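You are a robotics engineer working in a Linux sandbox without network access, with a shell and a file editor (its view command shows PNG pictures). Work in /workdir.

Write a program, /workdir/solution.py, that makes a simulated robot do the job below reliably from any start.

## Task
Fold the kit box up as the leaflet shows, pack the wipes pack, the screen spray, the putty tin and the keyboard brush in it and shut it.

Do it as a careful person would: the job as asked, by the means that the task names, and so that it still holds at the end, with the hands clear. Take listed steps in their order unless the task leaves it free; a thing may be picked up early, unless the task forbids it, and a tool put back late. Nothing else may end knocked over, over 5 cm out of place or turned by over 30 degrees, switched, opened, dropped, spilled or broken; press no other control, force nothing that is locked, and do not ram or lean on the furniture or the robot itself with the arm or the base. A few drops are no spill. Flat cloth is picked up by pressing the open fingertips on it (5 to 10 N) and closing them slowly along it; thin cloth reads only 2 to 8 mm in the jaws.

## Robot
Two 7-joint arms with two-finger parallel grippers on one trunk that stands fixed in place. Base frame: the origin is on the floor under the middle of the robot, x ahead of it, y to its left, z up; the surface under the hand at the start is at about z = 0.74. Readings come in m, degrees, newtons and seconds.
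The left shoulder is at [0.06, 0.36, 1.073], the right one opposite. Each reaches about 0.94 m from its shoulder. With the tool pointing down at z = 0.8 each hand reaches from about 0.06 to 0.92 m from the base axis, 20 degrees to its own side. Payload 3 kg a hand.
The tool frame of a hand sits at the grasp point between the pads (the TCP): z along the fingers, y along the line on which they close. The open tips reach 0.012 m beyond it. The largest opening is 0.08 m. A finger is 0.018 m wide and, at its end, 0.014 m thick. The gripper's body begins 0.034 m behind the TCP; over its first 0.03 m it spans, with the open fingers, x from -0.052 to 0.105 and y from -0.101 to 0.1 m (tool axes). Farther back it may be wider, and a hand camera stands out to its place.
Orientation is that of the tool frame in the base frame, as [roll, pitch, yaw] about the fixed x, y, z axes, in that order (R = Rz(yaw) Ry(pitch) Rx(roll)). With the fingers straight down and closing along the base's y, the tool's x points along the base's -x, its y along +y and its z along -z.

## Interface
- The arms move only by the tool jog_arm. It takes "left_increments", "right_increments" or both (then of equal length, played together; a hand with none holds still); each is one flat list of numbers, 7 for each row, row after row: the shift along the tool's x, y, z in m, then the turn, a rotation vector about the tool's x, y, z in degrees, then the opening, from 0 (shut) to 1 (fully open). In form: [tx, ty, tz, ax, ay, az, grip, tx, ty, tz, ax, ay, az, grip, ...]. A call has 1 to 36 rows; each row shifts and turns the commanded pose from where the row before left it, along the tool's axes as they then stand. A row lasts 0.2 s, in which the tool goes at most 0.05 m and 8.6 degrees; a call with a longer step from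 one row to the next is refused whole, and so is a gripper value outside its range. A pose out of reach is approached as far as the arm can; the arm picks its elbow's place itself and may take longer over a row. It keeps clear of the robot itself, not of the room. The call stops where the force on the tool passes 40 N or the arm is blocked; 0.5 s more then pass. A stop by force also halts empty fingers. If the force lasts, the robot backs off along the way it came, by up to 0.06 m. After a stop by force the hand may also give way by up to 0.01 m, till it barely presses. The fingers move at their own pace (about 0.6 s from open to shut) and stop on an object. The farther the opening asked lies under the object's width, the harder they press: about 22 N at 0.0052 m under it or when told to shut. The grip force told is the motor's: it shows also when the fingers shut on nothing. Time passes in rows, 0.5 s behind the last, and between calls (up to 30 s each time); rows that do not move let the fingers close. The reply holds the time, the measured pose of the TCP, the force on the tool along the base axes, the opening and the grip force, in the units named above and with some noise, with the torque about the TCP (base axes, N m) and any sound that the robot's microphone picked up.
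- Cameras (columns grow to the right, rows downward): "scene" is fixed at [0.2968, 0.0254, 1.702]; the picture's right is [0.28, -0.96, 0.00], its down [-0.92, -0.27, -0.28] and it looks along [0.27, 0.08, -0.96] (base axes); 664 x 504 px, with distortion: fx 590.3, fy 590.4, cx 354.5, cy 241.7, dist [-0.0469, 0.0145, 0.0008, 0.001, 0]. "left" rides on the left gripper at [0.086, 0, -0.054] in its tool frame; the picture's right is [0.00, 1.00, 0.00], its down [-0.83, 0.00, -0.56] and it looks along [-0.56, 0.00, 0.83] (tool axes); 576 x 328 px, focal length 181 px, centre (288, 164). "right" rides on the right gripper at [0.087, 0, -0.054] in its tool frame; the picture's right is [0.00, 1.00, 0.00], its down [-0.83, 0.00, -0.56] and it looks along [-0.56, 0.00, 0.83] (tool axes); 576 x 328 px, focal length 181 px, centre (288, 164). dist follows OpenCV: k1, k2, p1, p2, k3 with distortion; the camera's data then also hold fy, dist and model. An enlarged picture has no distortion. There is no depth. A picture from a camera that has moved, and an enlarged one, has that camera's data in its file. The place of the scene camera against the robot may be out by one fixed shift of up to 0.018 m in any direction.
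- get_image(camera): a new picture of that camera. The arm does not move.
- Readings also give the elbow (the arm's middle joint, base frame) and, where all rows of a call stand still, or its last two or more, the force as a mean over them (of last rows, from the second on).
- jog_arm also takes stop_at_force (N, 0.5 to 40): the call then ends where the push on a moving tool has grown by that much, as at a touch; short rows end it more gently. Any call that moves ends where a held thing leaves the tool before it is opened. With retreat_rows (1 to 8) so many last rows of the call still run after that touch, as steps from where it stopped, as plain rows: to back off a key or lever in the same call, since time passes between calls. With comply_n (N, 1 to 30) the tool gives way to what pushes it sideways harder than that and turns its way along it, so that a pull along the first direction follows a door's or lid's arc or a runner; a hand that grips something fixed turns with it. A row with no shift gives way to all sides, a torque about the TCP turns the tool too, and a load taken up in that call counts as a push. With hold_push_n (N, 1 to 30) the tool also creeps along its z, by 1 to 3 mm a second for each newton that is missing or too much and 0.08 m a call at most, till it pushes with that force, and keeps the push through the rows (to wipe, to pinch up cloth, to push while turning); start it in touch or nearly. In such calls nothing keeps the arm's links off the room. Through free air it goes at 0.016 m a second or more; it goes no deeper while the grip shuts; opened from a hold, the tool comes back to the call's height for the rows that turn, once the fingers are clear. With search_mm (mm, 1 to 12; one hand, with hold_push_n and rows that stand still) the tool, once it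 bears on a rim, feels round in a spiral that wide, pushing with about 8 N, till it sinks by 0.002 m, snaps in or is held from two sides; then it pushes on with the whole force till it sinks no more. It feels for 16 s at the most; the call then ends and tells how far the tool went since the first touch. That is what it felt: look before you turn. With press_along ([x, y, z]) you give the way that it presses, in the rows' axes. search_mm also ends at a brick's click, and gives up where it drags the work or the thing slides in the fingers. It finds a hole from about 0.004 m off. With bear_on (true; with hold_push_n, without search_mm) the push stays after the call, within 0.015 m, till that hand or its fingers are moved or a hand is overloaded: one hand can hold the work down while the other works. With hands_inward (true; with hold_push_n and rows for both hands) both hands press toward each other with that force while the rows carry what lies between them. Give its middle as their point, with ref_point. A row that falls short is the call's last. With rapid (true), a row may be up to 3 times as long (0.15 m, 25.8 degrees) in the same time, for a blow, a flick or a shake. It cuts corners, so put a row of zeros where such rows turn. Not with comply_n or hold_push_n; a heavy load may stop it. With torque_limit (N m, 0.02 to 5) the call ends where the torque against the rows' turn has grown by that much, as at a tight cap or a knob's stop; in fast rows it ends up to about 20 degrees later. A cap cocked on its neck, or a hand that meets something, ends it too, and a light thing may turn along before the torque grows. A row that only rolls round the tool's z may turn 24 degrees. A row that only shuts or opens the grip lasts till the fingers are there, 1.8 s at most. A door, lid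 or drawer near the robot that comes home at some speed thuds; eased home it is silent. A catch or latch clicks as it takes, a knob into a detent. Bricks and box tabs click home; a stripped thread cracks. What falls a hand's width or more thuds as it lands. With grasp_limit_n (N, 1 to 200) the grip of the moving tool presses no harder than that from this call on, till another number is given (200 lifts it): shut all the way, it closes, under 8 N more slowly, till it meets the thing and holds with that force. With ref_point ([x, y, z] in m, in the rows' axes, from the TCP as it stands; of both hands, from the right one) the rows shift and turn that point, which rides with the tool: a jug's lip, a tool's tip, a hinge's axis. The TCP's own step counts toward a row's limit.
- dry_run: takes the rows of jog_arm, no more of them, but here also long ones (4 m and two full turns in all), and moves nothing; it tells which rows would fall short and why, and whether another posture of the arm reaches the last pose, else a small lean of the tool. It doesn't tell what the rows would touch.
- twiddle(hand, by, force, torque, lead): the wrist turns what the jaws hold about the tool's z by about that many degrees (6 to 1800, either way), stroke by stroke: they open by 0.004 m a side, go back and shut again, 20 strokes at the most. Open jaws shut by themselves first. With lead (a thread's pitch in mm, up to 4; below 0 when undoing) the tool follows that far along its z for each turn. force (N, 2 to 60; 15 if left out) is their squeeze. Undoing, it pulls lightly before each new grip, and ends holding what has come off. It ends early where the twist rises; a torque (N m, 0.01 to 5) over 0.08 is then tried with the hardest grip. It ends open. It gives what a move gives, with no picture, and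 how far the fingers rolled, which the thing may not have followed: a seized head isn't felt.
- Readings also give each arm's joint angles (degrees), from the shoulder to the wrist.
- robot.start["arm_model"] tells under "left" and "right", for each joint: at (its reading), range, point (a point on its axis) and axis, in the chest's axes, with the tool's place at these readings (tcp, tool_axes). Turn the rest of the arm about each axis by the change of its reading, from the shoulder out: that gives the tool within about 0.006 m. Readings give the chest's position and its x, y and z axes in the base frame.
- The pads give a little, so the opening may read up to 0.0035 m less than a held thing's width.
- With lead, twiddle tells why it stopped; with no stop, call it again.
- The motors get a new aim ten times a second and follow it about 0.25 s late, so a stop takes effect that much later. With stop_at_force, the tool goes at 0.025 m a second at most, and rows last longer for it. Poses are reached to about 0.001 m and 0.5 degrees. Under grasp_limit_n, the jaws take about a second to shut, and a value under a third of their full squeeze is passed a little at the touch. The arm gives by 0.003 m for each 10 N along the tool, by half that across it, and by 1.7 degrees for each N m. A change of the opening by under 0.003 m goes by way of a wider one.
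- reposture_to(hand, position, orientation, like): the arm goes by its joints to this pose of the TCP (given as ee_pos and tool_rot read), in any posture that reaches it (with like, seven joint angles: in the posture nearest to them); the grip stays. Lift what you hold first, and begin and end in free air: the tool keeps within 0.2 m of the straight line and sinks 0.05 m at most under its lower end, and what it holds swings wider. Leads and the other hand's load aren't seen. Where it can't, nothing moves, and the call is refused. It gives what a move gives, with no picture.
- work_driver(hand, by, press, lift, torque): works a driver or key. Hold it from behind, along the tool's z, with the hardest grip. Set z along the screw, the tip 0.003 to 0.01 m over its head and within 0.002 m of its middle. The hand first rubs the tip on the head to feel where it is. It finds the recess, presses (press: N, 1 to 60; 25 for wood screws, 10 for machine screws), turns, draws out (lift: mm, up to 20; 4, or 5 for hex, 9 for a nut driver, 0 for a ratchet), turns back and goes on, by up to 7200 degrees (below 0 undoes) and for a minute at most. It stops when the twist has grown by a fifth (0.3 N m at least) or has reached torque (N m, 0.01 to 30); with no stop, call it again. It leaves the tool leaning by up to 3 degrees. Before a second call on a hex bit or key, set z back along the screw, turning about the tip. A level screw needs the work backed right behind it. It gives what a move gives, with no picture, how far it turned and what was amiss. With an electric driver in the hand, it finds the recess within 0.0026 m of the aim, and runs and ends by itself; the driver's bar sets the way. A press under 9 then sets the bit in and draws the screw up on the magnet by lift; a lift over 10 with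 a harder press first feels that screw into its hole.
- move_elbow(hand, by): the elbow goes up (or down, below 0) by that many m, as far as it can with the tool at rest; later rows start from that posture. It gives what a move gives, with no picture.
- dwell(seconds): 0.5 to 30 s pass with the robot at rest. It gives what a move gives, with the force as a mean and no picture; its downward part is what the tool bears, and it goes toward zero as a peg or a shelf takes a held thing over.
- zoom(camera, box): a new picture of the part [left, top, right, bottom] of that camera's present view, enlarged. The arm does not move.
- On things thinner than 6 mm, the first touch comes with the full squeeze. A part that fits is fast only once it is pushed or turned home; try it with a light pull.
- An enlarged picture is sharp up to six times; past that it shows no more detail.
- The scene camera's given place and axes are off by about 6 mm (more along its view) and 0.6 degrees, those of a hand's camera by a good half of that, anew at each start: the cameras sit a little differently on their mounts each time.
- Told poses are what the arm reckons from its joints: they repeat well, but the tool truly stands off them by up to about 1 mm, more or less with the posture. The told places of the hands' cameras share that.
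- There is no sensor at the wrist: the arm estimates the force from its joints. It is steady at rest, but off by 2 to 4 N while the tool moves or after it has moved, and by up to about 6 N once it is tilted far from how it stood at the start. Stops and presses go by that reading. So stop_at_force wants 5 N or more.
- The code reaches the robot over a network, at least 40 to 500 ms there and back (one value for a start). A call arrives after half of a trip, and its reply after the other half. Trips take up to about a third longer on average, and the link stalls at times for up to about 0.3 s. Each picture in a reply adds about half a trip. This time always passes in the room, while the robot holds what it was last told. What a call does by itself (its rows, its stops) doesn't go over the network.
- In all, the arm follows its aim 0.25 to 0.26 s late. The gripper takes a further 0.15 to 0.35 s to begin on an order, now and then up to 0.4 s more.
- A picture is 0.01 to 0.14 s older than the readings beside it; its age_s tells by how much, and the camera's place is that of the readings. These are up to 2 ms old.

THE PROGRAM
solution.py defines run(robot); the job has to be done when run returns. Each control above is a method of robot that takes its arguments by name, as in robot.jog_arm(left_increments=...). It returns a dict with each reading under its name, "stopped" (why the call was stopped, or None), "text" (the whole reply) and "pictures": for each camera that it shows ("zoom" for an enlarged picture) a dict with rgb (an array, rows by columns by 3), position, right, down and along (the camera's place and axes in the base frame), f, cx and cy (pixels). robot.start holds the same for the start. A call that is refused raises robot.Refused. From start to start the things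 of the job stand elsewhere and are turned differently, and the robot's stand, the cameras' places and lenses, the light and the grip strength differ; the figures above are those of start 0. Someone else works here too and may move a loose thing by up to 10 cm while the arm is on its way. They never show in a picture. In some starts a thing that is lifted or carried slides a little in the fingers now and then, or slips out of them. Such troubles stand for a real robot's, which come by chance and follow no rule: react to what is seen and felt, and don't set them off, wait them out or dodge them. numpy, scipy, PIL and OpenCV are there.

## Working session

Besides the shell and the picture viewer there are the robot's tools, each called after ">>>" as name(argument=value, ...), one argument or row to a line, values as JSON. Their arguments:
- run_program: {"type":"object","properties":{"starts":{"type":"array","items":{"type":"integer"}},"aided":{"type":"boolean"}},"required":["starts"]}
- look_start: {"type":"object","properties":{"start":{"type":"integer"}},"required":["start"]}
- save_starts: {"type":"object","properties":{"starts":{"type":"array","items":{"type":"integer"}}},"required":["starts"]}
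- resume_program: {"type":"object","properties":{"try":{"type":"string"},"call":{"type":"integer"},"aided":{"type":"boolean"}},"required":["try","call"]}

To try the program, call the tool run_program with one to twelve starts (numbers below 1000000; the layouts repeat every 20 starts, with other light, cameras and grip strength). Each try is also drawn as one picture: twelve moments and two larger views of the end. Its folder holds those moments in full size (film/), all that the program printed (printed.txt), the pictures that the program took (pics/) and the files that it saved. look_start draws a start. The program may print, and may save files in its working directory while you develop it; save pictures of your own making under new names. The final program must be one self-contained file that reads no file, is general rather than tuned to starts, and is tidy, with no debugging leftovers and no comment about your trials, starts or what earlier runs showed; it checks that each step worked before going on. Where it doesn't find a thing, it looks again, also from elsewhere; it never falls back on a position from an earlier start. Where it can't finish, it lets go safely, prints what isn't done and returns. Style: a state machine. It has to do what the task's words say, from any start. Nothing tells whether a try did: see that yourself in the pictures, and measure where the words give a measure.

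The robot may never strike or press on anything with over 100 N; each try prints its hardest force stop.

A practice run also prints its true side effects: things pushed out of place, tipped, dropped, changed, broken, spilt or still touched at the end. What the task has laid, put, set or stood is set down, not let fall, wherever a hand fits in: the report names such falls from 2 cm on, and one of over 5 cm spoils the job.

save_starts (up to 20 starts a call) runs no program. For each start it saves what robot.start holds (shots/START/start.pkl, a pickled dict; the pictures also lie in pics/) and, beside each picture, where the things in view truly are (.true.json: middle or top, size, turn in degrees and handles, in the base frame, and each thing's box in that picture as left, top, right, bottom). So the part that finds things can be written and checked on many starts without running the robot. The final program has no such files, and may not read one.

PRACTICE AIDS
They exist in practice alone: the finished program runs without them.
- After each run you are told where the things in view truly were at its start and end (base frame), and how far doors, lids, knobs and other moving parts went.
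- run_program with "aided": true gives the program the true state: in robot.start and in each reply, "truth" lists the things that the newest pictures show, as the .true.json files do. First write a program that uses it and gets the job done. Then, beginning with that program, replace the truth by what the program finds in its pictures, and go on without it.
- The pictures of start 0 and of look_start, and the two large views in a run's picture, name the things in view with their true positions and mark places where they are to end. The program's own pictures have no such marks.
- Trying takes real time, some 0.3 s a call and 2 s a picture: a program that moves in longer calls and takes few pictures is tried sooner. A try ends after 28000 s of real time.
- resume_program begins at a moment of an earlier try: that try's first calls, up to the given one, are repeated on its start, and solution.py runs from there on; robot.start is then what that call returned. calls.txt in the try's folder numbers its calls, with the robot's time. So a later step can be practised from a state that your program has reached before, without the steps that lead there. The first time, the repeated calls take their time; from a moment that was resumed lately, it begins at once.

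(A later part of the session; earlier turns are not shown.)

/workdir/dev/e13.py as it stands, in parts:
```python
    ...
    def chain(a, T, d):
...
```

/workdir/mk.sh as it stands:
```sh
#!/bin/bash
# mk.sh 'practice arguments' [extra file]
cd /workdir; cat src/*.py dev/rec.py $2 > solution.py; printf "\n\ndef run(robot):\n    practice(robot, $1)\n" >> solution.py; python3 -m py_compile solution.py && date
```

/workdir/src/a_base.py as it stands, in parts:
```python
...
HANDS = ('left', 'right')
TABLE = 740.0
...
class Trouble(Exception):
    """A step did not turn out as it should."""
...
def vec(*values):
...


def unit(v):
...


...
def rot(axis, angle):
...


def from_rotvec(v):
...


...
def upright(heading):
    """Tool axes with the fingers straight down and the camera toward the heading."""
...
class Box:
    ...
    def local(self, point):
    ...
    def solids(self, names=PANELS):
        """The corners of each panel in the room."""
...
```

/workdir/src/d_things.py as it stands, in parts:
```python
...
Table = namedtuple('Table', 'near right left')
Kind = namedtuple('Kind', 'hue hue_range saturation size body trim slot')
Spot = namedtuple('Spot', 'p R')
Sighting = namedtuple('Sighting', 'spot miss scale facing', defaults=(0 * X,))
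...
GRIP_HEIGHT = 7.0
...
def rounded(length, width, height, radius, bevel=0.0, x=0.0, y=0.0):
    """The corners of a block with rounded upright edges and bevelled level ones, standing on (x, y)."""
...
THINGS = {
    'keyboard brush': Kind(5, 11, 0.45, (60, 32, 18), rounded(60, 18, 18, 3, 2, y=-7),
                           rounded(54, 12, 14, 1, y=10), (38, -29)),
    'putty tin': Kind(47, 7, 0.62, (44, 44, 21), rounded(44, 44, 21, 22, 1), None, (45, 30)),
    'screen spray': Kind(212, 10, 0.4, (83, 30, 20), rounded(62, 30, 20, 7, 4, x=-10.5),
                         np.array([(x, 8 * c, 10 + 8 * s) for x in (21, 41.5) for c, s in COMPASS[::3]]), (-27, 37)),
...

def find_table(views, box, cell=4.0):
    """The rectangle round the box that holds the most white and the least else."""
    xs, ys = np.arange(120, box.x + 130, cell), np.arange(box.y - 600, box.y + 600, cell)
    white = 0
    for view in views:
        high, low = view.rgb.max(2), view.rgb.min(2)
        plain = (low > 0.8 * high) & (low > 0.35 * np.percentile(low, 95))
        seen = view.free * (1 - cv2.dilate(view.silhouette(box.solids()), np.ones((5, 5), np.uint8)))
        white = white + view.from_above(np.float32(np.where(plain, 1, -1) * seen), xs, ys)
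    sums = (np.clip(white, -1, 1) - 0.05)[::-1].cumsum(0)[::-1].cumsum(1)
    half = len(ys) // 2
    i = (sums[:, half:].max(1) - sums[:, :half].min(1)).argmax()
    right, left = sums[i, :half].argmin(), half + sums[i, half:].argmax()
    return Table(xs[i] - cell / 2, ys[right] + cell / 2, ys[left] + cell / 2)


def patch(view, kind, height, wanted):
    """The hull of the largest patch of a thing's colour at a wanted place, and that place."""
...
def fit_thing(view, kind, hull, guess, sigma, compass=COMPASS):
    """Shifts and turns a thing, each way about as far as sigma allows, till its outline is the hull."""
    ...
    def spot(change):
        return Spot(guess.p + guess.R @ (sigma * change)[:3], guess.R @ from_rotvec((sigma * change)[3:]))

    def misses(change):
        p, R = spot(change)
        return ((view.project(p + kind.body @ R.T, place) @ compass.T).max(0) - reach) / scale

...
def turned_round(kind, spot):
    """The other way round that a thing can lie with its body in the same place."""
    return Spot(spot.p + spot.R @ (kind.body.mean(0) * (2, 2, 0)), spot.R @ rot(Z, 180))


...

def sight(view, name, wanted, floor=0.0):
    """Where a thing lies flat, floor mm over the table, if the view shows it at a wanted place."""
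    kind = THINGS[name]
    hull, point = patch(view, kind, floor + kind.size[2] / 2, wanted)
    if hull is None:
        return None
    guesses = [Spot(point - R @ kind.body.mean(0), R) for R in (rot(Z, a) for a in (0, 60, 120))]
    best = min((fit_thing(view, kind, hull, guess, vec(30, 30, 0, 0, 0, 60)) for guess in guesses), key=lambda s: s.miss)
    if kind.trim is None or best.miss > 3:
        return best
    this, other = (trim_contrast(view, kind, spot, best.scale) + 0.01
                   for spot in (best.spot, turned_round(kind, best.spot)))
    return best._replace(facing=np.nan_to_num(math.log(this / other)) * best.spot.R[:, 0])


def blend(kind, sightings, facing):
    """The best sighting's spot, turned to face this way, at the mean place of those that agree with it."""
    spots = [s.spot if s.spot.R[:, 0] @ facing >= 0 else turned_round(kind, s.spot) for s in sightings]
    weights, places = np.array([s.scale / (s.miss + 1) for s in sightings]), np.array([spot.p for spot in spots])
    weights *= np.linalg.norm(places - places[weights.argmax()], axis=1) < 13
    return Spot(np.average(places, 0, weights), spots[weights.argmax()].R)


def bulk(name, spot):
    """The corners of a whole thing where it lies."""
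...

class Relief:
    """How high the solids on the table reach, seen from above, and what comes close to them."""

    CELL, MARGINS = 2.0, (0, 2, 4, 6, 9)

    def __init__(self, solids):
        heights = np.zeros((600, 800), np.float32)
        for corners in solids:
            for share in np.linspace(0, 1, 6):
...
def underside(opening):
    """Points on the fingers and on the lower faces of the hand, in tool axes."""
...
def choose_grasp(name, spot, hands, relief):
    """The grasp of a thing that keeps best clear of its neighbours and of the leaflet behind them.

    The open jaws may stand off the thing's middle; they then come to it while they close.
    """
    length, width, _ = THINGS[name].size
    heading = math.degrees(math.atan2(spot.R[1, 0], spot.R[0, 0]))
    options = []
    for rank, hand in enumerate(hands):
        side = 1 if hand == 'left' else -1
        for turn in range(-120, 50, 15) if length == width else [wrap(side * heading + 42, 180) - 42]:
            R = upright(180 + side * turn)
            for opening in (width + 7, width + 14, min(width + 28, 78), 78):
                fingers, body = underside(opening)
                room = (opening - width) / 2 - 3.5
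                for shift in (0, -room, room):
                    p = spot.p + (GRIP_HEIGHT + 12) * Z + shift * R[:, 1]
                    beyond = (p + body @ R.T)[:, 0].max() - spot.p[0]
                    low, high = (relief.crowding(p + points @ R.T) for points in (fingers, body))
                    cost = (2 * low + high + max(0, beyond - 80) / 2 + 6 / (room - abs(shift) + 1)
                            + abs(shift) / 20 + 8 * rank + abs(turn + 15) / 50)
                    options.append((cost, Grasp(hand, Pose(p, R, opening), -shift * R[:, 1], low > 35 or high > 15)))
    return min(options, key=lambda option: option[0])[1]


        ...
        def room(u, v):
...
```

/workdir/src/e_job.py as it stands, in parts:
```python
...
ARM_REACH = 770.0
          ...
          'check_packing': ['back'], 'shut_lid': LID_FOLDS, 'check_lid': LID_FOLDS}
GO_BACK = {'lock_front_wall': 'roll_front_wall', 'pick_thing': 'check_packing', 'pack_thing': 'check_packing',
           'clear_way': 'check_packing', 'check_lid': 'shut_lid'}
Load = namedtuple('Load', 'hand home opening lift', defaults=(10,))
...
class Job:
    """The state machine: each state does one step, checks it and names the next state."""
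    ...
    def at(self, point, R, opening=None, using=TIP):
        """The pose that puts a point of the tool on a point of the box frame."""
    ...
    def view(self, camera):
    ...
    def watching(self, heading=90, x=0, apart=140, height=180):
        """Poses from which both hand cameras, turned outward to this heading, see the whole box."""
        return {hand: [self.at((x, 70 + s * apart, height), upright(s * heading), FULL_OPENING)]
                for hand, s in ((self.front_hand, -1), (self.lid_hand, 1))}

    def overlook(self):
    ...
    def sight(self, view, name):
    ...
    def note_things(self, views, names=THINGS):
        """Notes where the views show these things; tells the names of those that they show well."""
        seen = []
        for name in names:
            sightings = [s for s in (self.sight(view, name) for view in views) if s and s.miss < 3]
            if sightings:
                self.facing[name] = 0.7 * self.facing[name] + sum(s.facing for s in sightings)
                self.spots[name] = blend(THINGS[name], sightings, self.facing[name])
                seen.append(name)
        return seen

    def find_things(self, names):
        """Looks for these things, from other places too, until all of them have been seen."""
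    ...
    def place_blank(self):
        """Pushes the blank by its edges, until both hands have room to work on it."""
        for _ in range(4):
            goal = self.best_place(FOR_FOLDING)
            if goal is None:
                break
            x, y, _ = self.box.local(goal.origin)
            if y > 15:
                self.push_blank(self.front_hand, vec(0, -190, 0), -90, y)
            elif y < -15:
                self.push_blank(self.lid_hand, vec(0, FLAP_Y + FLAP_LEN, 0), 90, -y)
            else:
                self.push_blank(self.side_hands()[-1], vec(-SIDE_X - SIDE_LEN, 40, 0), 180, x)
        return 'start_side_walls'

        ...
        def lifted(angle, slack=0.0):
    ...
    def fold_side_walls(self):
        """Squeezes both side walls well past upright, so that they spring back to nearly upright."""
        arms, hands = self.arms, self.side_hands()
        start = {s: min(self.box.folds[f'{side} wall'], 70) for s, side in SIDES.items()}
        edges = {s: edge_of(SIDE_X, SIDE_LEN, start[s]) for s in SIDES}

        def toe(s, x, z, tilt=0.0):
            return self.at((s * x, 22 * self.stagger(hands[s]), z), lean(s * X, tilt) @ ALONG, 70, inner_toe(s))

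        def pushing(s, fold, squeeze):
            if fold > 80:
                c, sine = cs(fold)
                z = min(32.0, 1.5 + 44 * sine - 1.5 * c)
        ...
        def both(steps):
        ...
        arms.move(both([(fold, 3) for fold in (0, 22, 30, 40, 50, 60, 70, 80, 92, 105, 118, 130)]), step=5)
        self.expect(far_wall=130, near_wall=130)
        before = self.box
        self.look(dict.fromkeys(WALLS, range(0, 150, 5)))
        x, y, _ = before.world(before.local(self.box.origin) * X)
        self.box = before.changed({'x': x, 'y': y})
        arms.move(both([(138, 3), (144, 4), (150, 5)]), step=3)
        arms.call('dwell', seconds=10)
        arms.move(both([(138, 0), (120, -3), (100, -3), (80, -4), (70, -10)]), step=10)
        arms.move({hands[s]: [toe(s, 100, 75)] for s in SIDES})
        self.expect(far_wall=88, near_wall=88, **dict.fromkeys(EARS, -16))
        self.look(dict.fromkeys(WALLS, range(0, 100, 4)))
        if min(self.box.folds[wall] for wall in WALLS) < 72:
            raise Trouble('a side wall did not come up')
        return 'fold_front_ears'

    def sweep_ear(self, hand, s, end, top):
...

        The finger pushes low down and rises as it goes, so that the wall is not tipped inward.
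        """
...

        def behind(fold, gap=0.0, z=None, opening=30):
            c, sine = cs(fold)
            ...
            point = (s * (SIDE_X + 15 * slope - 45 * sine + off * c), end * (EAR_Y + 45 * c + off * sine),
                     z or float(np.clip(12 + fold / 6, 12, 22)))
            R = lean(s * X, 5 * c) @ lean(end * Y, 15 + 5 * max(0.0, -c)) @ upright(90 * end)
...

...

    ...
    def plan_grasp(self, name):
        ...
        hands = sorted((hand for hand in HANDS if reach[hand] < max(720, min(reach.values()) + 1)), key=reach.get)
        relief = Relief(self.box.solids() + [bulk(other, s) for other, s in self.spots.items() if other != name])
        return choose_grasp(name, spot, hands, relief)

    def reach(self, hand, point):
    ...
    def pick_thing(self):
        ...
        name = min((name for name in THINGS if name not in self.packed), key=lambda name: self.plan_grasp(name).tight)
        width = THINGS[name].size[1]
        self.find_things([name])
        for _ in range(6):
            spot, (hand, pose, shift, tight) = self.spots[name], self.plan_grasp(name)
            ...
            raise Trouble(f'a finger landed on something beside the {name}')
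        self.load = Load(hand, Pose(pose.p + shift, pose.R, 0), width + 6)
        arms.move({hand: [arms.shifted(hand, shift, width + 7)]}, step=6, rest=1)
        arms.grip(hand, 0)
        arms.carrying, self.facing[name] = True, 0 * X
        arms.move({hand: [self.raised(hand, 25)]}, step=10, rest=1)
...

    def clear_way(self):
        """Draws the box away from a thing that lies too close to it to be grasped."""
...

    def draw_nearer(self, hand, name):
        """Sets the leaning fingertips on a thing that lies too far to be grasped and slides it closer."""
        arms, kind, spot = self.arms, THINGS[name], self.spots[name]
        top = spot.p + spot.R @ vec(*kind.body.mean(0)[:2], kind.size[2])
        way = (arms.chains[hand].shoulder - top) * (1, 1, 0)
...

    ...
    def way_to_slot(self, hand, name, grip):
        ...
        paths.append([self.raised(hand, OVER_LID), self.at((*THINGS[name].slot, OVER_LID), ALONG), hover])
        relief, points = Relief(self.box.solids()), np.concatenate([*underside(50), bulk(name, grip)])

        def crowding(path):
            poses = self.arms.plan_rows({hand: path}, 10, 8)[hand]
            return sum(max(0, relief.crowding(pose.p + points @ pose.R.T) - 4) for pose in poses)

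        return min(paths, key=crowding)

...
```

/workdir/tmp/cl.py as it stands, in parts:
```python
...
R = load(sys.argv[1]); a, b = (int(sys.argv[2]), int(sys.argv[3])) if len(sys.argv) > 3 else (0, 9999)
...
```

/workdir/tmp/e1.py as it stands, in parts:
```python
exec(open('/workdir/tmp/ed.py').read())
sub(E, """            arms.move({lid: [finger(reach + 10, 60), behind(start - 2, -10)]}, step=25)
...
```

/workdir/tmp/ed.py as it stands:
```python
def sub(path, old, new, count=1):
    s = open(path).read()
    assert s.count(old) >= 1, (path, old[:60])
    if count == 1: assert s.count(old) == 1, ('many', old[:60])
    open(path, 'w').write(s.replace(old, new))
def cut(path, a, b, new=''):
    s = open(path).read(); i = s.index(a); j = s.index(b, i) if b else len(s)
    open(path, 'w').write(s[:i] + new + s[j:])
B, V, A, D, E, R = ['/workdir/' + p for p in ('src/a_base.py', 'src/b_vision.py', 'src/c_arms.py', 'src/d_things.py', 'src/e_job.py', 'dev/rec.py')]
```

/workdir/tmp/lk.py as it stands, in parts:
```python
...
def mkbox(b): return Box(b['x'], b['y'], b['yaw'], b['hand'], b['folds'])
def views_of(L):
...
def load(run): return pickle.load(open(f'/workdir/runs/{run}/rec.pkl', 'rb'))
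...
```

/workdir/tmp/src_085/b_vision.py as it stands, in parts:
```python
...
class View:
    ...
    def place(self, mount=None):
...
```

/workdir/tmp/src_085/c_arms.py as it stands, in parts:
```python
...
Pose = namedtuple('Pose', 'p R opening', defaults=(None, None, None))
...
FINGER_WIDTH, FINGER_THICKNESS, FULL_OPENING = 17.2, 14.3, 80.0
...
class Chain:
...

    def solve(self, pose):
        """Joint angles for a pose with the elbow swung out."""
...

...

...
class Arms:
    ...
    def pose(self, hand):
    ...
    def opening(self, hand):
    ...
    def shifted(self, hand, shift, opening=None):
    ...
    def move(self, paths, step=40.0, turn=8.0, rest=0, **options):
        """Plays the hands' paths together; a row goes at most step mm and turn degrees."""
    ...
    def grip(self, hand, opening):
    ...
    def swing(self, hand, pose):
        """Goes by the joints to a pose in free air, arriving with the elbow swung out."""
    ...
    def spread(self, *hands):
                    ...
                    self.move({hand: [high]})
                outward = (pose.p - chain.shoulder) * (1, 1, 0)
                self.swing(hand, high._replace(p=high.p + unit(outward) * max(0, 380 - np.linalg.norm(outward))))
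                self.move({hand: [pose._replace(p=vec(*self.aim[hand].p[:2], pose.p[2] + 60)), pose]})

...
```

```bash
cd /workdir && sed -n 8,16p runs/089_start18/log.txt | cut -c1-200; cat > tmp/dr2.py <<'E'
exec(open('/workdir/tmp/lk.py').read().split("if __name__")[0])
import os
for run in sorted(os.listdir('/workdir/runs'))[-22:]:
    try: R = load(run)
    except Exception as e: continue
    S = R['snaps']
    if 'fold_front_ears' not in S or 'survey' not in S: continue
    b0 = mkbox(S['start_side_walls']['box']); o=run
    for st in ('fold_side_walls','fold_front_ears','start_front_wall','make_room'):
        b = mkbox(S[st]['box']); o += f" {b0.local(b.origin)[:2].round()} {b.yaw-b0.yaw:.0f}"
    b = mkbox(S['fold_front_ears']['box'])
    sp = S['fold_front_ears']['extra']['spots']
    pts = np.concatenate([b.local(bulk(n, Spot(*s[2]))) for n,s in sp.items()])
    m = (pts[:,1]>-150)&(pts[:,1]<-90)
    print(o, 'nearest at front ear', pts[m,0].min().round() if m.any() else None)
E
python3 tmp/dr2.py;  python3 tmp/cl.py 089_start18 58 84 | cut -c1-200
```

```text
  look #58 sh0.93/260 at 453,-71,23 err[1.6 0.6] -0.1 fw=13/14
  look #71 sh0.90/257 at 449,-71,22 err[-0.6  1. ] -0.6 fw=19/20 nw=15/13
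== start_side_walls #15-71 t=109 gap 46('cam', 'wrist') fmax 24 sw[51, 42]
  look #74 sh0.92/259 at 449,-71,23 err[-0.2  0.9] -0.5 fw=18/20 nw=14/13
  look #78 sh0.86/222 at 462,-65,23 err[0.6 0.4] 0.0 fw=138/141 ffe=0/-9 fbe=0/-9 nw=115/114
  look #84 sh0.90/330 at 468,-63,23 err[-0.5  1.5] -0.2 fw=93/92 ffe=-19/-25 fbe=-25/-25 nw=93/88 nfe=-13/-13 nbe=-15/-13
== fold_side_walls #71-84 t=137 gap 30('cam', 'block') fmax 24 sw[51, 41]
  look #88 sh0.95/308 at 468,-63,23 err[-0.2  1.5] -0.1 fw=94/92 ffe=-25/-25 fbe=-26/-25 nw=91 nfe=-14/-13 nbe=-15
  look #103 sh0.96/147 at 468,-63,23 err[-0.1  2.2] 0.1 fw=86/86 ffe=75/76 fbe=-28/-25 nw=84 nfe=75/73 nbe=-15
084_start12 [ 3. -4.] -0 [-3. -3.] -0 [-2. -2.] 0 [-2. -2.] 0 nearest at front ear 145.0
084_start6 [-1.  1.] -1 [1. 2.] -2 [1. 1.] -2 [2. 6.] -2 nearest at front ear None
085_start10 [-1.  2.] -0 [-2.  2.] -0 [-1.  2.] -1 [-1.  4.] -1 nearest at front ear 261.0
085_start12 [ 6. -4.] -1 [12. -1.] -1 [13. -1.] -0 [13. -0.] -0 nearest at front ear 127.0
085_start3 [2. 2.] 0 [9. 3.] 1 [8. 2.] 0 [9. 4.] 0 nearest at front ear None
085_start5 [-1.  1.] -1 [43. -4.] 2 [44. -5.] 2 [44. -1.] 2 nearest at front ear 140.0
086_start10 [-2.  3.] -0 [1. 2.] -1 [2. 3.] -1 [2. 6.] -1 nearest at front ear 260.0
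086_start3 [1. 1.] 1 [10.  2.] 2 [9. 2.] 1 [10.  4.] 1 nearest at front ear None
086_start5 [-3.  1.] -1 [-4.  3.] -2 [-4.  2.] -1 [-3.  5.] -2 nearest at front ear 194.0
087_start10 [-1.  2.] -0 [-7.  2.] 0 [-6.  3.] -0 [-5.  4.] -0 nearest at front ear 266.0
087_start2 [3. 1.] 1 [10.  3.] 1 [10.  3.] 1 [10.  4.] 0 nearest at front ear 136.0
087_start4 [1. 1.] 1 [24.  2.] 2 [23.  2.] 2 [23.  2.] 2 nearest at front ear 135.0
087_start7 [0. 1.] 1 [12.  3.] 2 [11.  2.] 1 [11.  4.] 1 nearest at front ear 135.0
088_start11 [-4.  0.] -0 [-4.  2.] -0 [-3.  3.] -0 [-2.  4.] -1 nearest at front ear 165.0
088_start13 [1. 0.] 1 [25.  3.] 2 [25.  2.] 1 [26.  4.] 1 nearest at front ear None
088_start8 [ 0. -1.] 1 [7. 1.] 2 [6. 1.] 2 [6. 2.] 2 nearest at front ear 169.0
088_start9 [-0. -2.] -0 [16. -1.] -0 [16. -1.] -0 [16.  1.] -1 nearest at front ear 155.0
089_start14 [ 1. -0.] 0 [9. 3.] 1 [8. 3.] 1 [8. 3.] 1 nearest at front ear 176.0
089_start15 [-1.  1.] 0 [22.  2.] 0 [22.  1.] 0 [23.  2.] 0 nearest at front ear 169.0
089_start16 [ 3. -0.] -0 [8. 1.] -0 [8. 2.] -0 [10.  5.] -0 nearest at front ear 154.0
089_start18 [1. 1.] 0 [22.  1.] 1 [22.  1.] 1 [21.  2.] 1 nearest at front ear 125.0
089_start19 [-1. -1.] 0 [ 4. -0.] 0 [3. 0.] 0 [3. 1.] 0 nearest at front ear 135.0
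59 jog2 F[-91.1 -24.8 70.6][-1 0 1]w80 D[141.6 23.4 40.5][-1 0 -0]w60 box=[-2 -1 1] fbe=1 fro=1 fs=14 ns=1 tilt=0
60 jog2 F[-91.1 -24.8 70.6][-1 -0 1]w80 D[142.4 24.3 13.7][0 0 0]w60
61 jog3 F[-91.1 -24.8 70.5][0 -0 1]w80 D[133.2 23.8 14.2][1 -0 0]w60 box=[-3 -0 1] fbe=1 fro=1 fs=15 ns=1 tilt=0
62 jog4 F[-91.3 -24.2 17.1][-1 -1 -0]w80 D[133.4 23.9 14.2][-0 1 1]w60
63 jog4 F[-90.7 -23.8 16.2][-4 -3 12]w80 D[133.2 23.8 14.3][-0 0 1]w60 box=[-3 -0 2] fbe=1 fro=1 fs=15 tilt=0
64 jog3 F[-90.7 -23.8 16 ][-5 -5 22]w80 D[133.2 23.8 14.4][-0 0 1]w60
65 jog4 F[-90.8 -23.6 16 ][-6 -5 22]w80 D[132 24.8 15.9][9 -0 3]w60 box=[-3 0 1] fbe=1 fro=1 fs=17 tilt=0
66 jog19 F[-90.7 -23.6 16 ][-6 -4 22]w80 D[60.2 24.4 152.7][2 1 -1]w60 bac=12 box=[-22 0 53] fbe=1 fro=4 fs=35 ns=41 tilt=41
67 jog14 F[-90.6 -23.5 16 ][-5 -3 22]w80 D[132.8 24.1 43.2][-0 -0 1]w60 bac=2 box=[-4 1 17] fbe=1 fro=3 fs=20 ns=11 tilt=11
68 jog8 F[-93.2 -24.2 27.7][1 0 -1]w80 D[133.1 24 43.3][-0 -0 0]w60 box=[-3 0 1] fbe=1 fro=1 fs=20 ns=13 tilt=0
69 jog3 F[-92.7 -24.3 71.7][-0 -0 -0]w80 D[106.7 24.4 71.3][2 0 -0]w60
72 jog3 F[-109.4 -21.5 67.1][2 -2 0]w70 D[108.7 21.4 67.8][1 0 1]w70 box=[1 -1 1] fbe=1 fro=1 fs=20 ns=13 tilt=0
75 jog5 F[-142.8 -22.3 14.4][-0 1 1]w70 D[141.1 21.9 14.6][-0 -0 -1]w70 box=[0 -1 1] fbe=1 flw=1 fro=1 fs=20 ns=13 tilt=0
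76 jog24 F[-66 -21.4 38.2][-5 1 -1]w70 D[68.9 22.5 40.3][4 3 6]w70 box=[14 0 1] fbe=-8 ffe=-8 fs=141 ns=115 tilt=0
79 jog12 F[-55.9 -21.7 33.8][-16 -4 17]w70 D[56.9 20.7 36.1][7 3 20]w70 box=[6 -1 1] fbe=-20 ffe=-20 fs=147 nbe=-8 nfe=-8 ns=142 tilt=0
80 dwe0 F[-53.2 -21.8 30.9][-8 0 8]w70 D[54.5 20.6 31.8][3 3 11]w70 box=[6 -1 1] fbe=-52 ffe=-51 fs=154 nbe=-28 nfe=-28 ns=148 tilt=0
81 jog10 F[-116.1 -21.6 43.9][0 1 -2]w70 D[115.6 21.5 43.9][1 -0 0]w70 box=[7 -1 1] fbe=-25 ffe=-25 fs=92 nbe=-13 nfe=-13 ns=88 tilt=0
82 jog2 F[-109 -22.2 85.7][0 1 -1]w70 D[108.5 20.8 86.6][-0 -0 -0]w70
```

```bash
cd /workdir && cat > tmp/mv.py <<'E'
exec(open('/workdir/tmp/lk.py').read().split("if __name__")[0])
import os
for run in sorted(os.listdir('/workdir/runs'))[-int(sys.argv[1]):]:
    try: R = load(run)
    except Exception as e: continue
    S = R['snaps']
    if 'survey' not in S or not any(v['box'] for v in S.values()): continue
    box = [mkbox(v['box']) for v in S.values() if v['box']][0]
    last={}; o=run
    for i, (n, kw, rep) in enumerate(R['calls'], 1):
        for L in R['looks']:
            if L['n'] == i: box = mkbox(L['after'])
        st=[k for k,v in S.items() if v['n']<i][-1]
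        for t in rep.get('truth') or []:
            if t['name'] in THINGS:
                p=np.array(t['centre'])*1000
                if t['name'] in last:
                    q,j,hp=last[t['name']]
                    if np.linalg.norm(p-q)>9 and p[2]<753 and q[2]<753 and not (abs(box.local(q)[:2])<80).all() and not (abs(box.local(p)[:2])<80).all():
                        d=min(np.linalg.norm(np.array(rep[h+'_ee_pos'])*1000-q) for h in HANDS) if 'left_ee_pos' in rep else 0
                        o+=f" | {st[:14]} {j}-{i} {t['name'][:3]} {box.local(q)[:2].round()}>{box.local(p)[:2].round()} hand {d:.0f}"
                last[t['name']]=(p,i,None)
    print(o)
E
python3 tmp/mv.py 34
```

```text
082_start0
082_start1 | pick_thing 237-238 key [280.  40.]>[312.  -5.] hand 47 | pick_thing@249 259-260 put [221. -60.]>[210. -73.] hand 27 | pick_thing@249 259-260 key [312.  -5.]>[261. -25.] hand 101 | pick_thing@249 271-272 key [262. -25.]>[235. -34.] hand 46
082_start12 | start_side_wal 40-41 wip [208.  40.]>[229. 100.] hand 75 | start_side_wal 41-42 wip [229. 100.]>[241. 133.] hand 117
082_start17 | pick_thing@301 306-307 wip [224. 323.]>[212. 304.] hand 71 | pick_thing@301 307-308 wip [212. 304.]>[190. 272.] hand 0
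082_start3
082_start5
083_start1 | pick_thing 285-286 key [276.  50.]>[231.  27.] hand 89 | pick_thing 298-299 key [231.  28.]>[210.  17.] hand 40 | pick_thing@363 372-373 wip [261. 169.]>[230. 179.] hand 40
083_start10
083_start12
083_start3
083_start5
083_start6
084_start12
084_start6
085_start10 | pack_thing@321 323-324 key [-172. -201.]>[-156. -173.] hand 285
085_start12
085_start3 | pick_thing@283 288-289 scr [217. 227.]>[171. 215.] hand 64 | pick_thing@283 289-290 scr [171. 215.]>[158. 212.] hand 0 | pick_thing@283 290-291 scr [158. 212.]>[142. 207.] hand 183
085_start5
086_start10
086_start3
086_start5
087_start10
087_start2
087_start4 | pick_thing@281 291-292 put [311. -53.]>[263. -63.] hand 54
087_start7
088_start11 | pick_thing 260-261 key [280.  51.]>[250.  64.] hand 47
088_start13
088_start8
088_start9
089_start14
089_start15 | pick_thing 283-284 key [270.  79.]>[244.  68.] hand 42
089_start16
089_start18
089_start19
```

```bash
cd /workdir && sed -n 1,30p tmp/it.py; cat tmp/lk.py | head -30; cat src/b_vision.py | sed -n 1,110p
```

```text
"""it.py RUN call : things in a view"""
exec(open('/workdir/tmp/lk.py').read().split("if __name__")[0])
R = load(sys.argv[1]); ims = []
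for n in map(int, sys.argv[2:]):
    _, x, truth = [v for v in R['views'] if v[0] == n][0]
    v = views_of(dict(seen=[x], cams=R['snaps']['end']['cameras']))[0]
    j = Job.__new__(Job); j.box = mkbox([s for s in R['snaps'].values() if s['n'] <= n + 1][-1]['box']); j.table = Table(*R['snaps']['end']['extra']['table'][2])
    im = cv2.resize(np.clip(v.rgb[..., ::-1] * 1.4, 0, 255).astype('u1'), None, fx=4, fy=4, interpolation=cv2.INTER_CUBIC); pts = []
    def dr(uv, col): cv2.polylines(im, [cv2.convexHull(np.int32(((uv + .5) * 4 - .5) * 8))], True, col, 1, cv2.LINE_AA, 3); pts.append(uv.mean(0))
    for name, kind in THINGS.items():
        s = j.sight(v, name); t = [t for t in truth if t['name'] == name]
        if not s: continue
        hull, _ = patch(v, kind, 10, lambda p: np.linalg.norm(p - s.spot.p) < 40)
        if hull is not None: dr(hull, (255, 255, 255))
        dr(v.project(s.spot.p + kind.body @ s.spot.R.T), (255, 255, 0))
        print(n, x[0], name, j.box.local(s.spot.p), round(s.miss, 1), *([s.spot.p[:2] - np.array(t[0]['centre'][:2]) * 1000] if t else []))
    c = np.int32(np.median(pts, 0) * 4) if pts else (1100, 600); x0, y0 = np.clip(c[0] - 300, 0, im.shape[1] - 600), np.clip(c[1] - 325, 0, im.shape[0] - 650)
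    ims.append(im[y0:y0 + 650, x0:x0 + 600])
cv2.imwrite('/workdir/tmp/a.png', np.hstack(ims))
"""lk.py RUN look_index [redo]: draws the stored looks"""
import pickle, sys, time, glob
exec(''.join(open(f).read() for f in sorted(glob.glob('/workdir/src/*.py'))))
np.set_printoptions(precision=1, suppress=True, linewidth=200)
def draw(view, box, k=2, matches=True, crop=True):
    im = cv2.resize(np.clip(view.rgb[..., ::-1] * (0.6 + 0.4 * view.free[..., None]), 0, 255).astype('u1'), None, fx=k, fy=k, interpolation=cv2.INTER_CUBIC)
    for c in box.solids():
        uv = (view.project(c) + 0.5) * k - 0.5
        cv2.polylines(im, [cv2.convexHull(np.int32(np.clip(uv, -4000, 4000) * 8))], True, (255, 255, 0), 1, cv2.LINE_AA, 3)
    return im
def mkbox(b): return Box(b['x'], b['y'], b['yaw'], b['hand'], b['folds'])
def views_of(L):
    out = []
    for name, geo, raw, free, T in L['seen']:
        cam = Camera(1, 1); vars(cam).update(L['cams'][name])
        v = View.__new__(View); vars(v).update(geo); v.camera = cam; v.raw = raw.astype(np.float32); v.shape = raw.shape[:2]; v.free = free.astype(np.float32); v.balance(); v.name = name; out.append(v)
    return out
def truth_of(L):
    T = {}
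    for x in L['seen']: T.update(x[4] or {})
    return T
def load(run): return pickle.load(open(f'/workdir/runs/{run}/rec.pkl', 'rb'))
if __name__ == '__main__':
    R = load(sys.argv[1]); L = [l for l in R['looks'] if l['n'] == int(sys.argv[2])][0]
    k = float(sys.argv[3]) if len(sys.argv) > 3 else 1.7
    cv2.imwrite('/workdir/tmp/a.png', np.vstack([draw(v, mkbox(L['after']), k) for v in views_of(L)]))


# ------------------------------------------------------------------------------------ vision

def sample(image, uv):
    uv = uv.astype(np.float32)
    return cv2.remap(image, uv[..., 0], uv[..., 1], cv2.INTER_LINEAR)


class Camera:
    """What is known of one camera beyond its data sheet: its mounting error and its white."""

    def __init__(self, shift_sigma, turn_sigma):
        self.sigma = vec(shift_sigma, shift_sigma, 2 * shift_sigma, *[turn_sigma] * 3)
        self.mount = np.zeros(6)
        self.white = None


class View:
    """A picture with its camera's place."""

    def __init__(self, picture, camera, robot_parts=()):
        self.camera = camera
        self.told = (np.array(picture['position']) * 1000,
                     np.column_stack([picture[axis] for axis in ('right', 'down', 'along')]))
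        self.focal = vec(picture['f'], picture.get('fy') or picture['f'])
        self.centre = vec(picture['cx'], picture['cy']) - 0.5
        self.dist = picture.get('dist')
        self.raw = cv2.GaussianBlur(picture['rgb'].astype(np.float32), (0, 0), 0.7)
        self.shape = self.raw.shape[:2]
        self.free = self.mask_robot(robot_parts)
        if camera.white is None:
            camera.white = self.guess_white()
        self.balance()

    def guess_white(self):
        """The colour of the table: that of the bright pixels which are least tinged."""
        pixels = self.raw[::3, ::3].reshape(-1, 3) + 1
        pixels = pixels[pixels.min(1) > np.percentile(pixels.min(1), 85)]
        tinge = pixels[:, 0] / pixels[:, 2]
        white = np.median(pixels[tinge <= np.percentile(tinge, 60)], axis=0)
        return white / white[1]

    def balance(self):
        """Derives the measures of how much each pixel looks like card."""
        self.rgb = self.raw / self.camera.white.astype(np.float32)
        r, g, b = np.moveaxis(self.rgb + 4, 2, 0)
        self.brown, self.green = r - g, g
        red, yellow = np.log(r / g), np.log(g / b)
        card = np.minimum((red - 0.085) / 0.03, (yellow - 0.11) / 0.05)
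        card = np.minimum(card, np.minimum((0.42 - red) / 0.05, (0.8 - yellow) / 0.1))
        self.card = np.clip(card, -1, 1) * self.free * np.clip((g - 15) / 15, 0, 1)

    def place(self, mount=None):
        mount = self.camera.mount if mount is None else mount
        p, R = self.told
        return p + R @ mount[:3], R @ from_rotvec(mount[3:])

    def project(self, points, place=None):
        p, R = place or self.place()
        local = (points - p) @ R
        xy = local[..., :2] / np.maximum(local[..., 2:], 10)
        if self.dist is not None:
            k1, k2, p1, p2, k3 = self.dist
            xy = np.clip(xy, -1.5, 1.5)
            x, y = xy[..., 0], xy[..., 1]
            r2 = x * x + y * y
            radial = 1 + r2 * (k1 + r2 * (k2 + r2 * k3))
            xy = np.stack([x * radial + 2 * p1 * x * y + p2 * (r2 + 2 * x * x),
                           y * radial + p1 * (r2 + 2 * y * y) + 2 * p2 * x * y], -1)
        return xy * self.focal + self.centre

    def ground(self, uv, height):
        """The point at this height over the table that a pixel shows, and the pixels per mm there."""
        p, R = self.place()
        ray = ((uv - self.centre) / self.focal) @ R[:, :2].T + R[:, 2]
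        depth = (TABLE + height - p[2]) / np.minimum(ray[..., 2], -0.05)
        return p + depth[..., None] * ray, self.focal[0] / np.maximum(depth, 10)

    def leave_out_wood(self, table):
        """Masks the bench to the right of the table, whose wood has the colour of card."""
        points, _ = self.ground(np.dstack(np.indices(self.shape)[::-1]), 0)
        kept = (points[..., 1] > table.right - 4) | (points[..., 0] < table.near - 20)
        self.free, self.card = self.free * kept, self.card * kept

    def silhouette(self, solids):
        """Mask of the pixels that these convex solids cover."""
        mask, place = np.zeros(self.shape, np.uint8), self.place()
        for corners in solids:
            if ((corners - place[0]) @ place[1][:, 2]).max() > 15:
                uv = np.clip(self.project(corners, place), -4000, 4000)
                cv2.fillConvexPoly(mask, cv2.convexHull((uv * 8).astype(np.int32)), 1, shift=3)
        return mask

    def mask_robot(self, parts):
        """1 where the robot does not hide the room."""
        p, R = self.place()
        cube = np.array([(x, y, z) for x in (-1, 1) for y in (-1, 1) for z in (-0.4, 0.4)]) @ R.T
        solids = []
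        for a, b, radius in parts:
            centres = np.linspace(a, b, 6)
            centres = centres[(centres - p) @ R[:, 2] > radius + 10]
            if len(centres):
                solids.append((centres[[0, -1], None] + cube * radius).reshape(-1, 3))
        return 1 - self.silhouette(solids).astype(np.float32)

    def overlap(self, box):
        """How well the box's outline covers the card in the picture."""
        return float((self.card * self.silhouette(box.solids())).sum())
```

```bash
cd /workdir && cp -r src tmp/src_089 && cat > tmp/eg.py <<'E'
exec(open('/workdir/tmp/lk.py').read().split("if __name__")[0])
import os
def edge(kind):
    l,w,h=kind.size
    return kind._replace(size=(l,h,w), body=(kind.body-h/2*Z)@rot(X,90).T+w/2*Z, trim=None)
for run in sys.argv[1:]:
    R = load(run)
    for n,x,truth in R['views']:
        st=[k for k,v in R['snaps'].items() if v['n']<n][-1]
        if not st.startswith(('pick','check_p','make')): continue
        v = views_of(dict(seen=[x], cams=R['snaps']['end']['cameras']))[0]
        j = Job.__new__(Job); j.box = mkbox([s for s in R['snaps'].values() if s['n'] <= n + 1][-1]['box']); j.table = Table(*R['snaps']['end']['extra']['table'][2])
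        for name, kind in THINGS.items():
            for wanted,floor in ((j.in_tray,3),(j.on_table,0)):
                hull, point = patch(v, kind, floor+kind.size[2]/2, wanted)
                if hull is not None: break
            if hull is None: continue
            res=[]
            for k in (kind, edge(kind)):
                pt=point+(k.size[2]-kind.size[2])/2*Z
                gs=[Spot(vec(*(pt-Q@k.body.mean(0))[:2],TABLE+floor),Q) for Q in (rot(Z,a) for a in (0,60,120))]
                res.append(min((fit_thing(v,k,hull,g,vec(30,30,0,0,0,60)) for g in gs), key=lambda s:s.miss))
            t=[t for t in truth if t['name']==name]
            tilt=t[0]['tilt'] if t else None
            if (tilt or 0)>40 or res[1].miss<0.75*res[0].miss:
                print(run,n,x[0],name,'tray' if floor else '', 'tilt',tilt,f'flat {res[0].miss:.1f} edge {res[1].miss:.1f} scale {res[0].scale:.1f}', (res[1].spot.p[:2]-np.array(t[0]['centre'][:2])*1000).round() if t else '')
E
time python3 tmp/eg.py 089_start18 089_start14 089_start15 089_start16 089_start19 088_start8 088_start9 087_start2 | cut -c1-120
```

```text
089_start18 143 scene putty tin  tilt 86 flat 4.5 edge 0.9 scale 0.5 [-1.  2.]
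089_start18 144 left putty tin  tilt 86 flat 3.7 edge 1.4 scale 0.5 [-2.  1.]
089_start18 145 right putty tin  tilt 86 flat 1.6 edge 0.9 scale 0.5 [-2.  2.]
089_start18 147 left putty tin  tilt 86 flat 5.2 edge 1.7 scale 0.4 [1. 0.]
089_start18 156 right putty tin  tilt 86 flat 4.1 edge 1.0 scale 0.6 [-3.  1.]
089_start18 266 scene putty tin  tilt 86 flat 4.5 edge 1.0 scale 0.5 [-0.  2.]
089_start18 268 right putty tin  tilt 86 flat 1.6 edge 0.8 scale 0.7 [-2.  1.]
089_start18 272 left putty tin  tilt 86 flat 3.1 edge 4.3 scale 0.6 [-0.  4.]
089_start18 286 right putty tin  tilt 86 flat 1.5 edge 0.8 scale 0.7 [-2.  1.]
089_start18 287 scene putty tin  tilt 86 flat 4.5 edge 1.0 scale 0.5 [-0.  2.]
089_start18 289 right putty tin  tilt 86 flat 1.5 edge 0.9 scale 0.7 [-2.  1.]
089_start18 293 right putty tin  tilt 86 flat 2.6 edge 0.9 scale 1.2 [-2.  2.]
089_start18 313 right putty tin  tilt 86 flat 1.4 edge 0.8 scale 0.7 [-1.  1.]
089_start18 314 scene putty tin  tilt 86 flat 4.6 edge 1.0 scale 0.5 [0. 1.]
089_start18 316 right putty tin  tilt 86 flat 1.5 edge 0.8 scale 0.7 [-2.  0.]
089_start18 320 right putty tin  tilt 86 flat 2.6 edge 0.9 scale 1.2 [-1.  1.]
089_start18 340 right putty tin  tilt 86 flat 1.4 edge 0.9 scale 0.7 [-1.  1.]
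089_start18 341 scene putty tin  tilt 86 flat 4.4 edge 1.1 scale 0.5 [0. 2.]
089_start18 343 right putty tin  tilt 86 flat 1.4 edge 0.9 scale 0.7 [-1.  1.]
089_start18 347 right putty tin  tilt 86 flat 2.6 edge 0.8 scale 1.2 [-2.  1.]
089_start14 323 right putty tin tray tilt 0 flat 2.1 edge 1.5 scale 0.6 [-1. -4.]
089_start14 326 right putty tin tray tilt 0 flat 1.9 edge 1.3 scale 0.6 [-0. -4.]
089_start14 344 right putty tin tray tilt 0 flat 1.9 edge 1.2 scale 0.6 [-0. -4.]
089_start14 347 right putty tin tray tilt 0 flat 2.0 edge 1.2 scale 0.6 [-1. -4.]
089_start14 365 right putty tin tray tilt 0 flat 1.8 edge 1.3 scale 0.6 [-0. -4.]
089_start15 327 right putty tin tray tilt 0 flat 2.2 edge 1.4 scale 0.6 [-3. -7.]
089_start15 330 right putty tin tray tilt 0 flat 1.9 edge 1.2 scale 0.6 [-3. -7.]
089_start15 356 right putty tin tray tilt 0 flat 2.1 edge 1.4 scale 0.6 [-3. -6.]
089_start15 359 right putty tin tray tilt 0 flat 2.0 edge 1.3 scale 0.6 [-3. -6.]
089_start15 382 right putty tin tray tilt 0 flat 2.3 edge 1.5 scale 0.6 [-3. -6.]
089_start15 385 right putty tin tray tilt 0 flat 2.2 edge 1.4 scale 0.6 [-3. -6.]
089_start15 403 right putty tin tray tilt 0 flat 2.2 edge 1.4 scale 0.6 [-3. -6.]
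089_start16 298 right putty tin tray tilt 0 flat 2.3 edge 1.5 scale 0.6 [-1. -4.]
089_start16 301 right putty tin tray tilt 0 flat 1.9 edge 1.2 scale 0.6 [-1. -3.]
089_start16 319 right putty tin tray tilt 0 flat 2.1 edge 1.5 scale 0.6 [-1. -2.]
089_start16 322 right putty tin tray tilt 0 flat 1.9 edge 1.2 scale 0.6 [-1. -2.]
089_start16 340 right putty tin tray tilt 0 flat 2.0 edge 1.3 scale 0.6 [-1. -2.]
089_start19 255 scene putty tin  tilt 0 flat 2.2 edge 1.2 scale 0.6 [-5.  2.]
089_start19 276 scene putty tin  tilt 0 flat 2.6 edge 1.4 scale 0.6 [-4.  2.]
089_start19 296 right putty tin tray tilt 0 flat 1.9 edge 1.1 scale 0.6 [-4. -8.]
089_start19 299 right putty tin tray tilt 0 flat 1.9 edge 1.0 scale 0.6 [-4. -8.]
089_start19 318 right putty tin tray tilt 0 flat 2.0 edge 1.2 scale 0.6 [-3. -7.]
089_start19 319 scene wipes pack  tilt 0 flat 7.9 edge 5.1 scale 0.6 [-2. -6.]
089_start19 321 right putty tin tray tilt 0 flat 2.1 edge 1.3 scale 0.6 [-3. -8.]
089_start19 339 right putty tin tray tilt 0 flat 1.9 edge 1.2 scale 0.6 [-3. -7.]
088_start8 288 right putty tin tray tilt 0 flat 1.9 edge 1.3 scale 0.6 [-3. -8.]
088_start8 291 right putty tin tray tilt 0 flat 1.9 edge 1.1 scale 0.6 [-3. -8.]
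088_start8 309 right putty tin tray tilt 0 flat 2.0 edge 1.3 scale 0.6 [-3. -8.]
088_start8 312 right putty tin tray tilt 0 flat 2.1 edge 1.3 scale 0.6 [-3. -8.]
088_start8 330 right putty tin tray tilt 0 flat 1.8 edge 1.0 scale 0.6 [-3. -7.]
088_start9 284 right putty tin tray tilt 0 flat 2.7 edge 1.7 scale 0.6 [-2. -7.]
088_start9 287 right putty tin tray tilt 0 flat 2.3 edge 1.5 scale 0.6 [-2. -8.]
088_start9 305 right putty tin tray tilt 0 flat 2.4 edge 1.5 scale 0.6 [-3. -7.]
088_start9 308 right putty tin tray tilt 0 flat 2.2 edge 1.3 scale 0.6 [-3. -8.]
088_start9 326 right putty tin tray tilt 0 flat 2.3 edge 1.6 scale 0.6 [-2. -8.]
087_start2 308 right putty tin tray tilt 0 flat 2.1 edge 1.5 scale 0.6 [-1. -7.]
087_start2 311 right putty tin tray tilt 0 flat 1.9 edge 1.1 scale 0.6 [-1. -6.]
087_start2 328 left putty tin tray tilt 0 flat 2.5 edge 1.8 scale 0.5 [-2.  5.]
087_start2 329 right putty tin tray tilt 0 flat 2.0 edge 1.1 scale 0.6 [-0. -6.]
087_start2 332 right putty tin tray tilt 0 flat 1.9 edge 1.2 scale 0.6 [-1. -7.]
087_start2 350 right putty tin tray tilt 0 flat 2.0 edge 1.3 scale 0.6 [-1. -6.]
real	0m48.951s
user	0m49.224s
sys	0m1.398s
```

```bash
cd /workdir && cat > tmp/e2.py <<'E'
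exec(open('/workdir/tmp/ed.py').read())
# ---- things on edge
sub(D, "Spot = namedtuple('Spot', 'p R')", "Spot = namedtuple('Spot', 'p R on_edge', defaults=(False,))")
sub(D, """def find_table(views, box, cell=4.0):""", '''def shape(name, on_edge):
    """A thing's kind as it lies flat, or as it stands on one of its long edges."""
    kind = THINGS[name]
    if not on_edge:
        return kind
    length, width, height = kind.size
    return kind._replace(size=(length, height, width), trim=None,
                         body=(kind.body - height / 2 * Z) @ rot(X, 90).T + width / 2 * Z)


def find_table(views, box, cell=4.0):''')
sub(D, "        return Spot(guess.p + guess.R @ (sigma * change)[:3], guess.R @ from_rotvec((sigma * change)[3:]))",
       "        return guess._replace(p=guess.p + guess.R @ (sigma * change)[:3], R=guess.R @ from_rotvec((sigma * change)[3:]))")
sub(D, "        p, R = spot(change)\n", "        p, R, _ = spot(change)\n")
sub(D, """    return Spot(spot.p + spot.R @ (kind.body.mean(0) * (2, 2, 0)), spot.R @ rot(Z, 180))""",
       """    return spot._replace(p=spot.p + spot.R @ (kind.body.mean(0) * (2, 2, 0)), R=spot.R @ rot(Z, 180))""")
cut(D, "def sight(view, name", "    if kind.trim is None or best.miss > 3:", '''def sight(view, name, wanted, floor=0.0):
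    """Where a thing rests, floor mm over the table, if the view shows it at a wanted place."""
    kind = THINGS[name]
    hull, point = patch(view, kind, floor + kind.size[2] / 2, wanted)
    if hull is None:
        return None

    def fit(on_edge):
        form = shape(name, on_edge)
        guesses = [Spot(vec(*(point - R @ form.body.mean(0))[:2], TABLE + floor), R, on_edge)
                   for R in (rot(Z, a) for a in (0, 60, 120))]
        return min((fit_thing(view, form, hull, guess, vec(30, 30, 0, 0, 0, 60)) for guess in guesses),
                   key=lambda s: s.miss)

    best = fit(False)
    if best.miss > 2 and (standing := fit(True)).miss < min(0.45 * best.miss, 2):
        return standing
''')
cut(D, "def blend(kind, sightings", "class Relief:", '''def blend(name, sightings, facing):
    """The best sighting's spot, turned to face this way, at the mean place of those that agree with it."""
    sightings = [s for s in sightings if s.spot.on_edge] or sightings
    spots = [s.spot if s.spot.R[:, 0] @ facing >= 0 else turned_round(shape(name, s.spot.on_edge), s.spot)
             for s in sightings]
    weights, places = np.array([s.scale / (s.miss + 1) for s in sightings]), np.array([spot.p for spot in spots])
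    weights *= np.linalg.norm(places - places[weights.argmax()], axis=1) < 13
    return spots[weights.argmax()]._replace(p=np.average(places, 0, weights))


def bulk(name, spot):
    """The corners of a whole thing where it lies."""
    length, width, height = shape(name, spot.on_edge).size
    return spot.p + rounded(length, width, height, width / 2 if length == width else 3) @ spot.R.T


''')
sub(D, """    length, width, _ = THINGS[name].size
    heading""", """    length, width, _ = shape(name, spot.on_edge).size
    heading""")
sub(E, "blend(THINGS[name], sightings,", "blend(name, sightings,")
sub(E, """        width = THINGS[name].size[1]
        self.find_things([name])
""", """        self.find_things([name])
""")
sub(E, """        self.load = Load(hand, Pose(pose.p + shift, pose.R, 0), width + 6)
        arms.move({hand: [arms.shifted(hand, shift, width + 7)]}, step=6, rest=1)
        arms.grip(hand, 0)
""", """        width = shape(name, spot.on_edge).size[1]
        self.load = Load(hand, Pose(pose.p + shift, pose.R, 0), width + 6)
        arms.move({hand: [arms.shifted(hand, shift, width + 7)]}, step=6, rest=1)
        arms.grip(hand, 0)
        if abs(arms.opening(hand) - THINGS[name].size[2] + 1.5) < 4:
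            self.topple(hand, name)
            raise Trouble(f'the {name} stood on edge')
""")
sub(E, '''    def clear_way(self):''', '''    def topple(self, hand, name):
        """Lays a thing that stands on edge between the fingers flat, toward the side with more room."""
        arms, (_, width, thickness) = self.arms, THINGS[name].size
        across, relief = arms.aim[hand].R[:, 1] * width, self.relief(name)
        way = min(across, -across, key=lambda way: relief.crowding(bulk(name, self.spots[name]) + 0.8 * way))
        self.load = None
        arms.grip(hand, thickness + 11)
        top = arms.shifted(hand, (width - 8 - GRIP_HEIGHT) * Z)
        arms.move({hand: [top, top._replace(p=top.p + 0.85 * way)]}, step=5, stop_at_force=10)

    def clear_way(self):''')
sub(E, """        relief = Relief(self.box.solids() + [bulk(other, s) for other, s in self.spots.items() if other != name])
        return choose_grasp(name, spot, hands, relief)
""", """        return choose_grasp(name, spot, hands, self.relief(name))

    def relief(self, name):
        \"\"\"The box and all things but this one.\"\"\"
        return Relief(self.box.solids() + [bulk(other, spot) for other, spot in self.spots.items() if other != name])
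""")
sub(E, "arms, kind, spot = self.arms, THINGS[name], self.spots[name]\n        top", "arms, spot = self.arms, self.spots[name]\n        kind = shape(name, spot.on_edge)\n        top")
# ---- reach on the way to the slot
sub(E, """            return sum(max(0, relief.crowding(pose.p + points @ pose.R.T) - 4) for pose in poses)
""", """            return sum(max(0, relief.crowding(pose.p + points @ pose.R.T) - 4)
                       + 5 * max(0, self.reach(hand, pose.p) - farthest) for pose in poses)
""")
sub(E, """        relief, points = Relief(self.box.solids()), np.concatenate([*underside(50), bulk(name, grip)])
""", """        relief, points = Relief(self.box.solids()), np.concatenate([*underside(50), bulk(name, grip)])
        farthest = max(ARM_REACH - 15, self.reach(hand, lifted.p))
""")
# ---- carry the box back
sub(E, """        arms.move(both([(138, 0), (120, -3), (100, -3), (80, -4), (70, -10)]), step=10)
""", """        arms.move(both([(138, 0), (120, -2)]), step=10)
        self.box = before
        arms.move(both([(120, -2), (100, -3), (80, -4), (70, -10)]), step=10)
""")
sub(E, '''"""Squeezes both side walls well past upright, so that they spring back to nearly upright."""''',
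'''"""Squeezes both side walls well past upright, so that they spring back to nearly upright.

        The box slides toward the wall that gives first; the hands follow it and then bring it back.
        """''')
# ---- ear sweep starts over the things
sub(E, "z or float(np.clip(12 + fold / 6, 12, 22)))", "z or float(np.interp(fold, (-25, -5, 60), (28, 12, 22))))")
sub(E, "The finger pushes low down and rises as it goes, so that the wall is not tipped inward.",
       "The finger comes in over the things, then pushes low down, so that the wall is not tipped inward.")
# ---- keep watching poses off the trunk
sub(A, """                outward = (pose.p - chain.shoulder) * (1, 1, 0)
                self.swing(hand, high._replace(p=high.p + unit(outward) * max(0, 380 - np.linalg.norm(outward))))
""", """                self.swing(hand, chain.off_the_trunk(high))
""")
sub(A, '''    def solve(self, pose):''', '''    def off_the_trunk(self, pose):
        """The pose, moved out if the arm would have to fold up against the trunk for it."""
        outward = (pose.p - self.shoulder) * (1, 1, 0)
        return pose._replace(p=pose.p + unit(outward) * max(0, 375 - np.linalg.norm(outward)))

    def solve(self, pose):''')
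sub(E, """        return {hand: [self.at((x, 70 + s * apart, height), upright(s * heading), FULL_OPENING)]
                for hand, s in ((self.front_hand, -1), (self.lid_hand, 1))}
""", """        poses = {hand: self.at((x, 70 + s * apart, height), upright(s * heading), FULL_OPENING)
                 for hand, s in ((self.front_hand, -1), (self.lid_hand, 1))}
        return {hand: [self.arms.chains[hand].off_the_trunk(pose)] for hand, pose in poses.items()}
""")
# ---- after a trouble in folding, make room again
sub(E, """GO_BACK = {'lock_front_wall': 'roll_front_wall', 'pick_thing': 'check_packing', 'pack_thing': 'check_packing',
           'clear_way': 'check_packing', 'check_lid': 'shut_lid'}""",
"""GO_BACK = {'start_side_walls': 'place_blank', 'fold_side_walls': 'place_blank', 'lock_front_wall': 'roll_front_wall',
           'start_lid_flaps': 'make_room', 'crease_lid_flaps': 'make_room', 'pick_thing': 'check_packing',
           'pack_thing': 'check_packing', 'clear_way': 'check_packing', 'check_lid': 'shut_lid'}""")
sub(E, """        \"\"\"Pushes the blank by its edges, until both hands have room to work on it.\"\"\"
""", """        \"\"\"Pushes the blank by its edges, until both hands have room to work on it.\"\"\"
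        if self.troubled:
            self.note_things([self.view(camera) for camera in self.cameras])
""")
E
python3 tmp/e2.py && grep -n "Spot(" src/*.py && ./mk.sh "tries=3"
```

```text
src/d_things.py:118:        guesses = [Spot(vec(*(point - R @ form.body.mean(0))[:2], TABLE + floor), R, on_edge)
src/e_job.py:821:        self.held = (name, Spot(pose.R.T @ (spot.p - pose.p - shift) * (1, 0, 1), squared))
src/e_job.py:903:        guess = Spot(tool.p + tool.R @ grip.p, tool.R @ grip.R)
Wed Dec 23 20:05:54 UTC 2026
```

```bash
cd /workdir && ./mk.sh "resume='089_start18', state='pick_thing@286', tries=3, stop='turn_to_shut'"
```

```text
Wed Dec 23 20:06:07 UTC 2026
```

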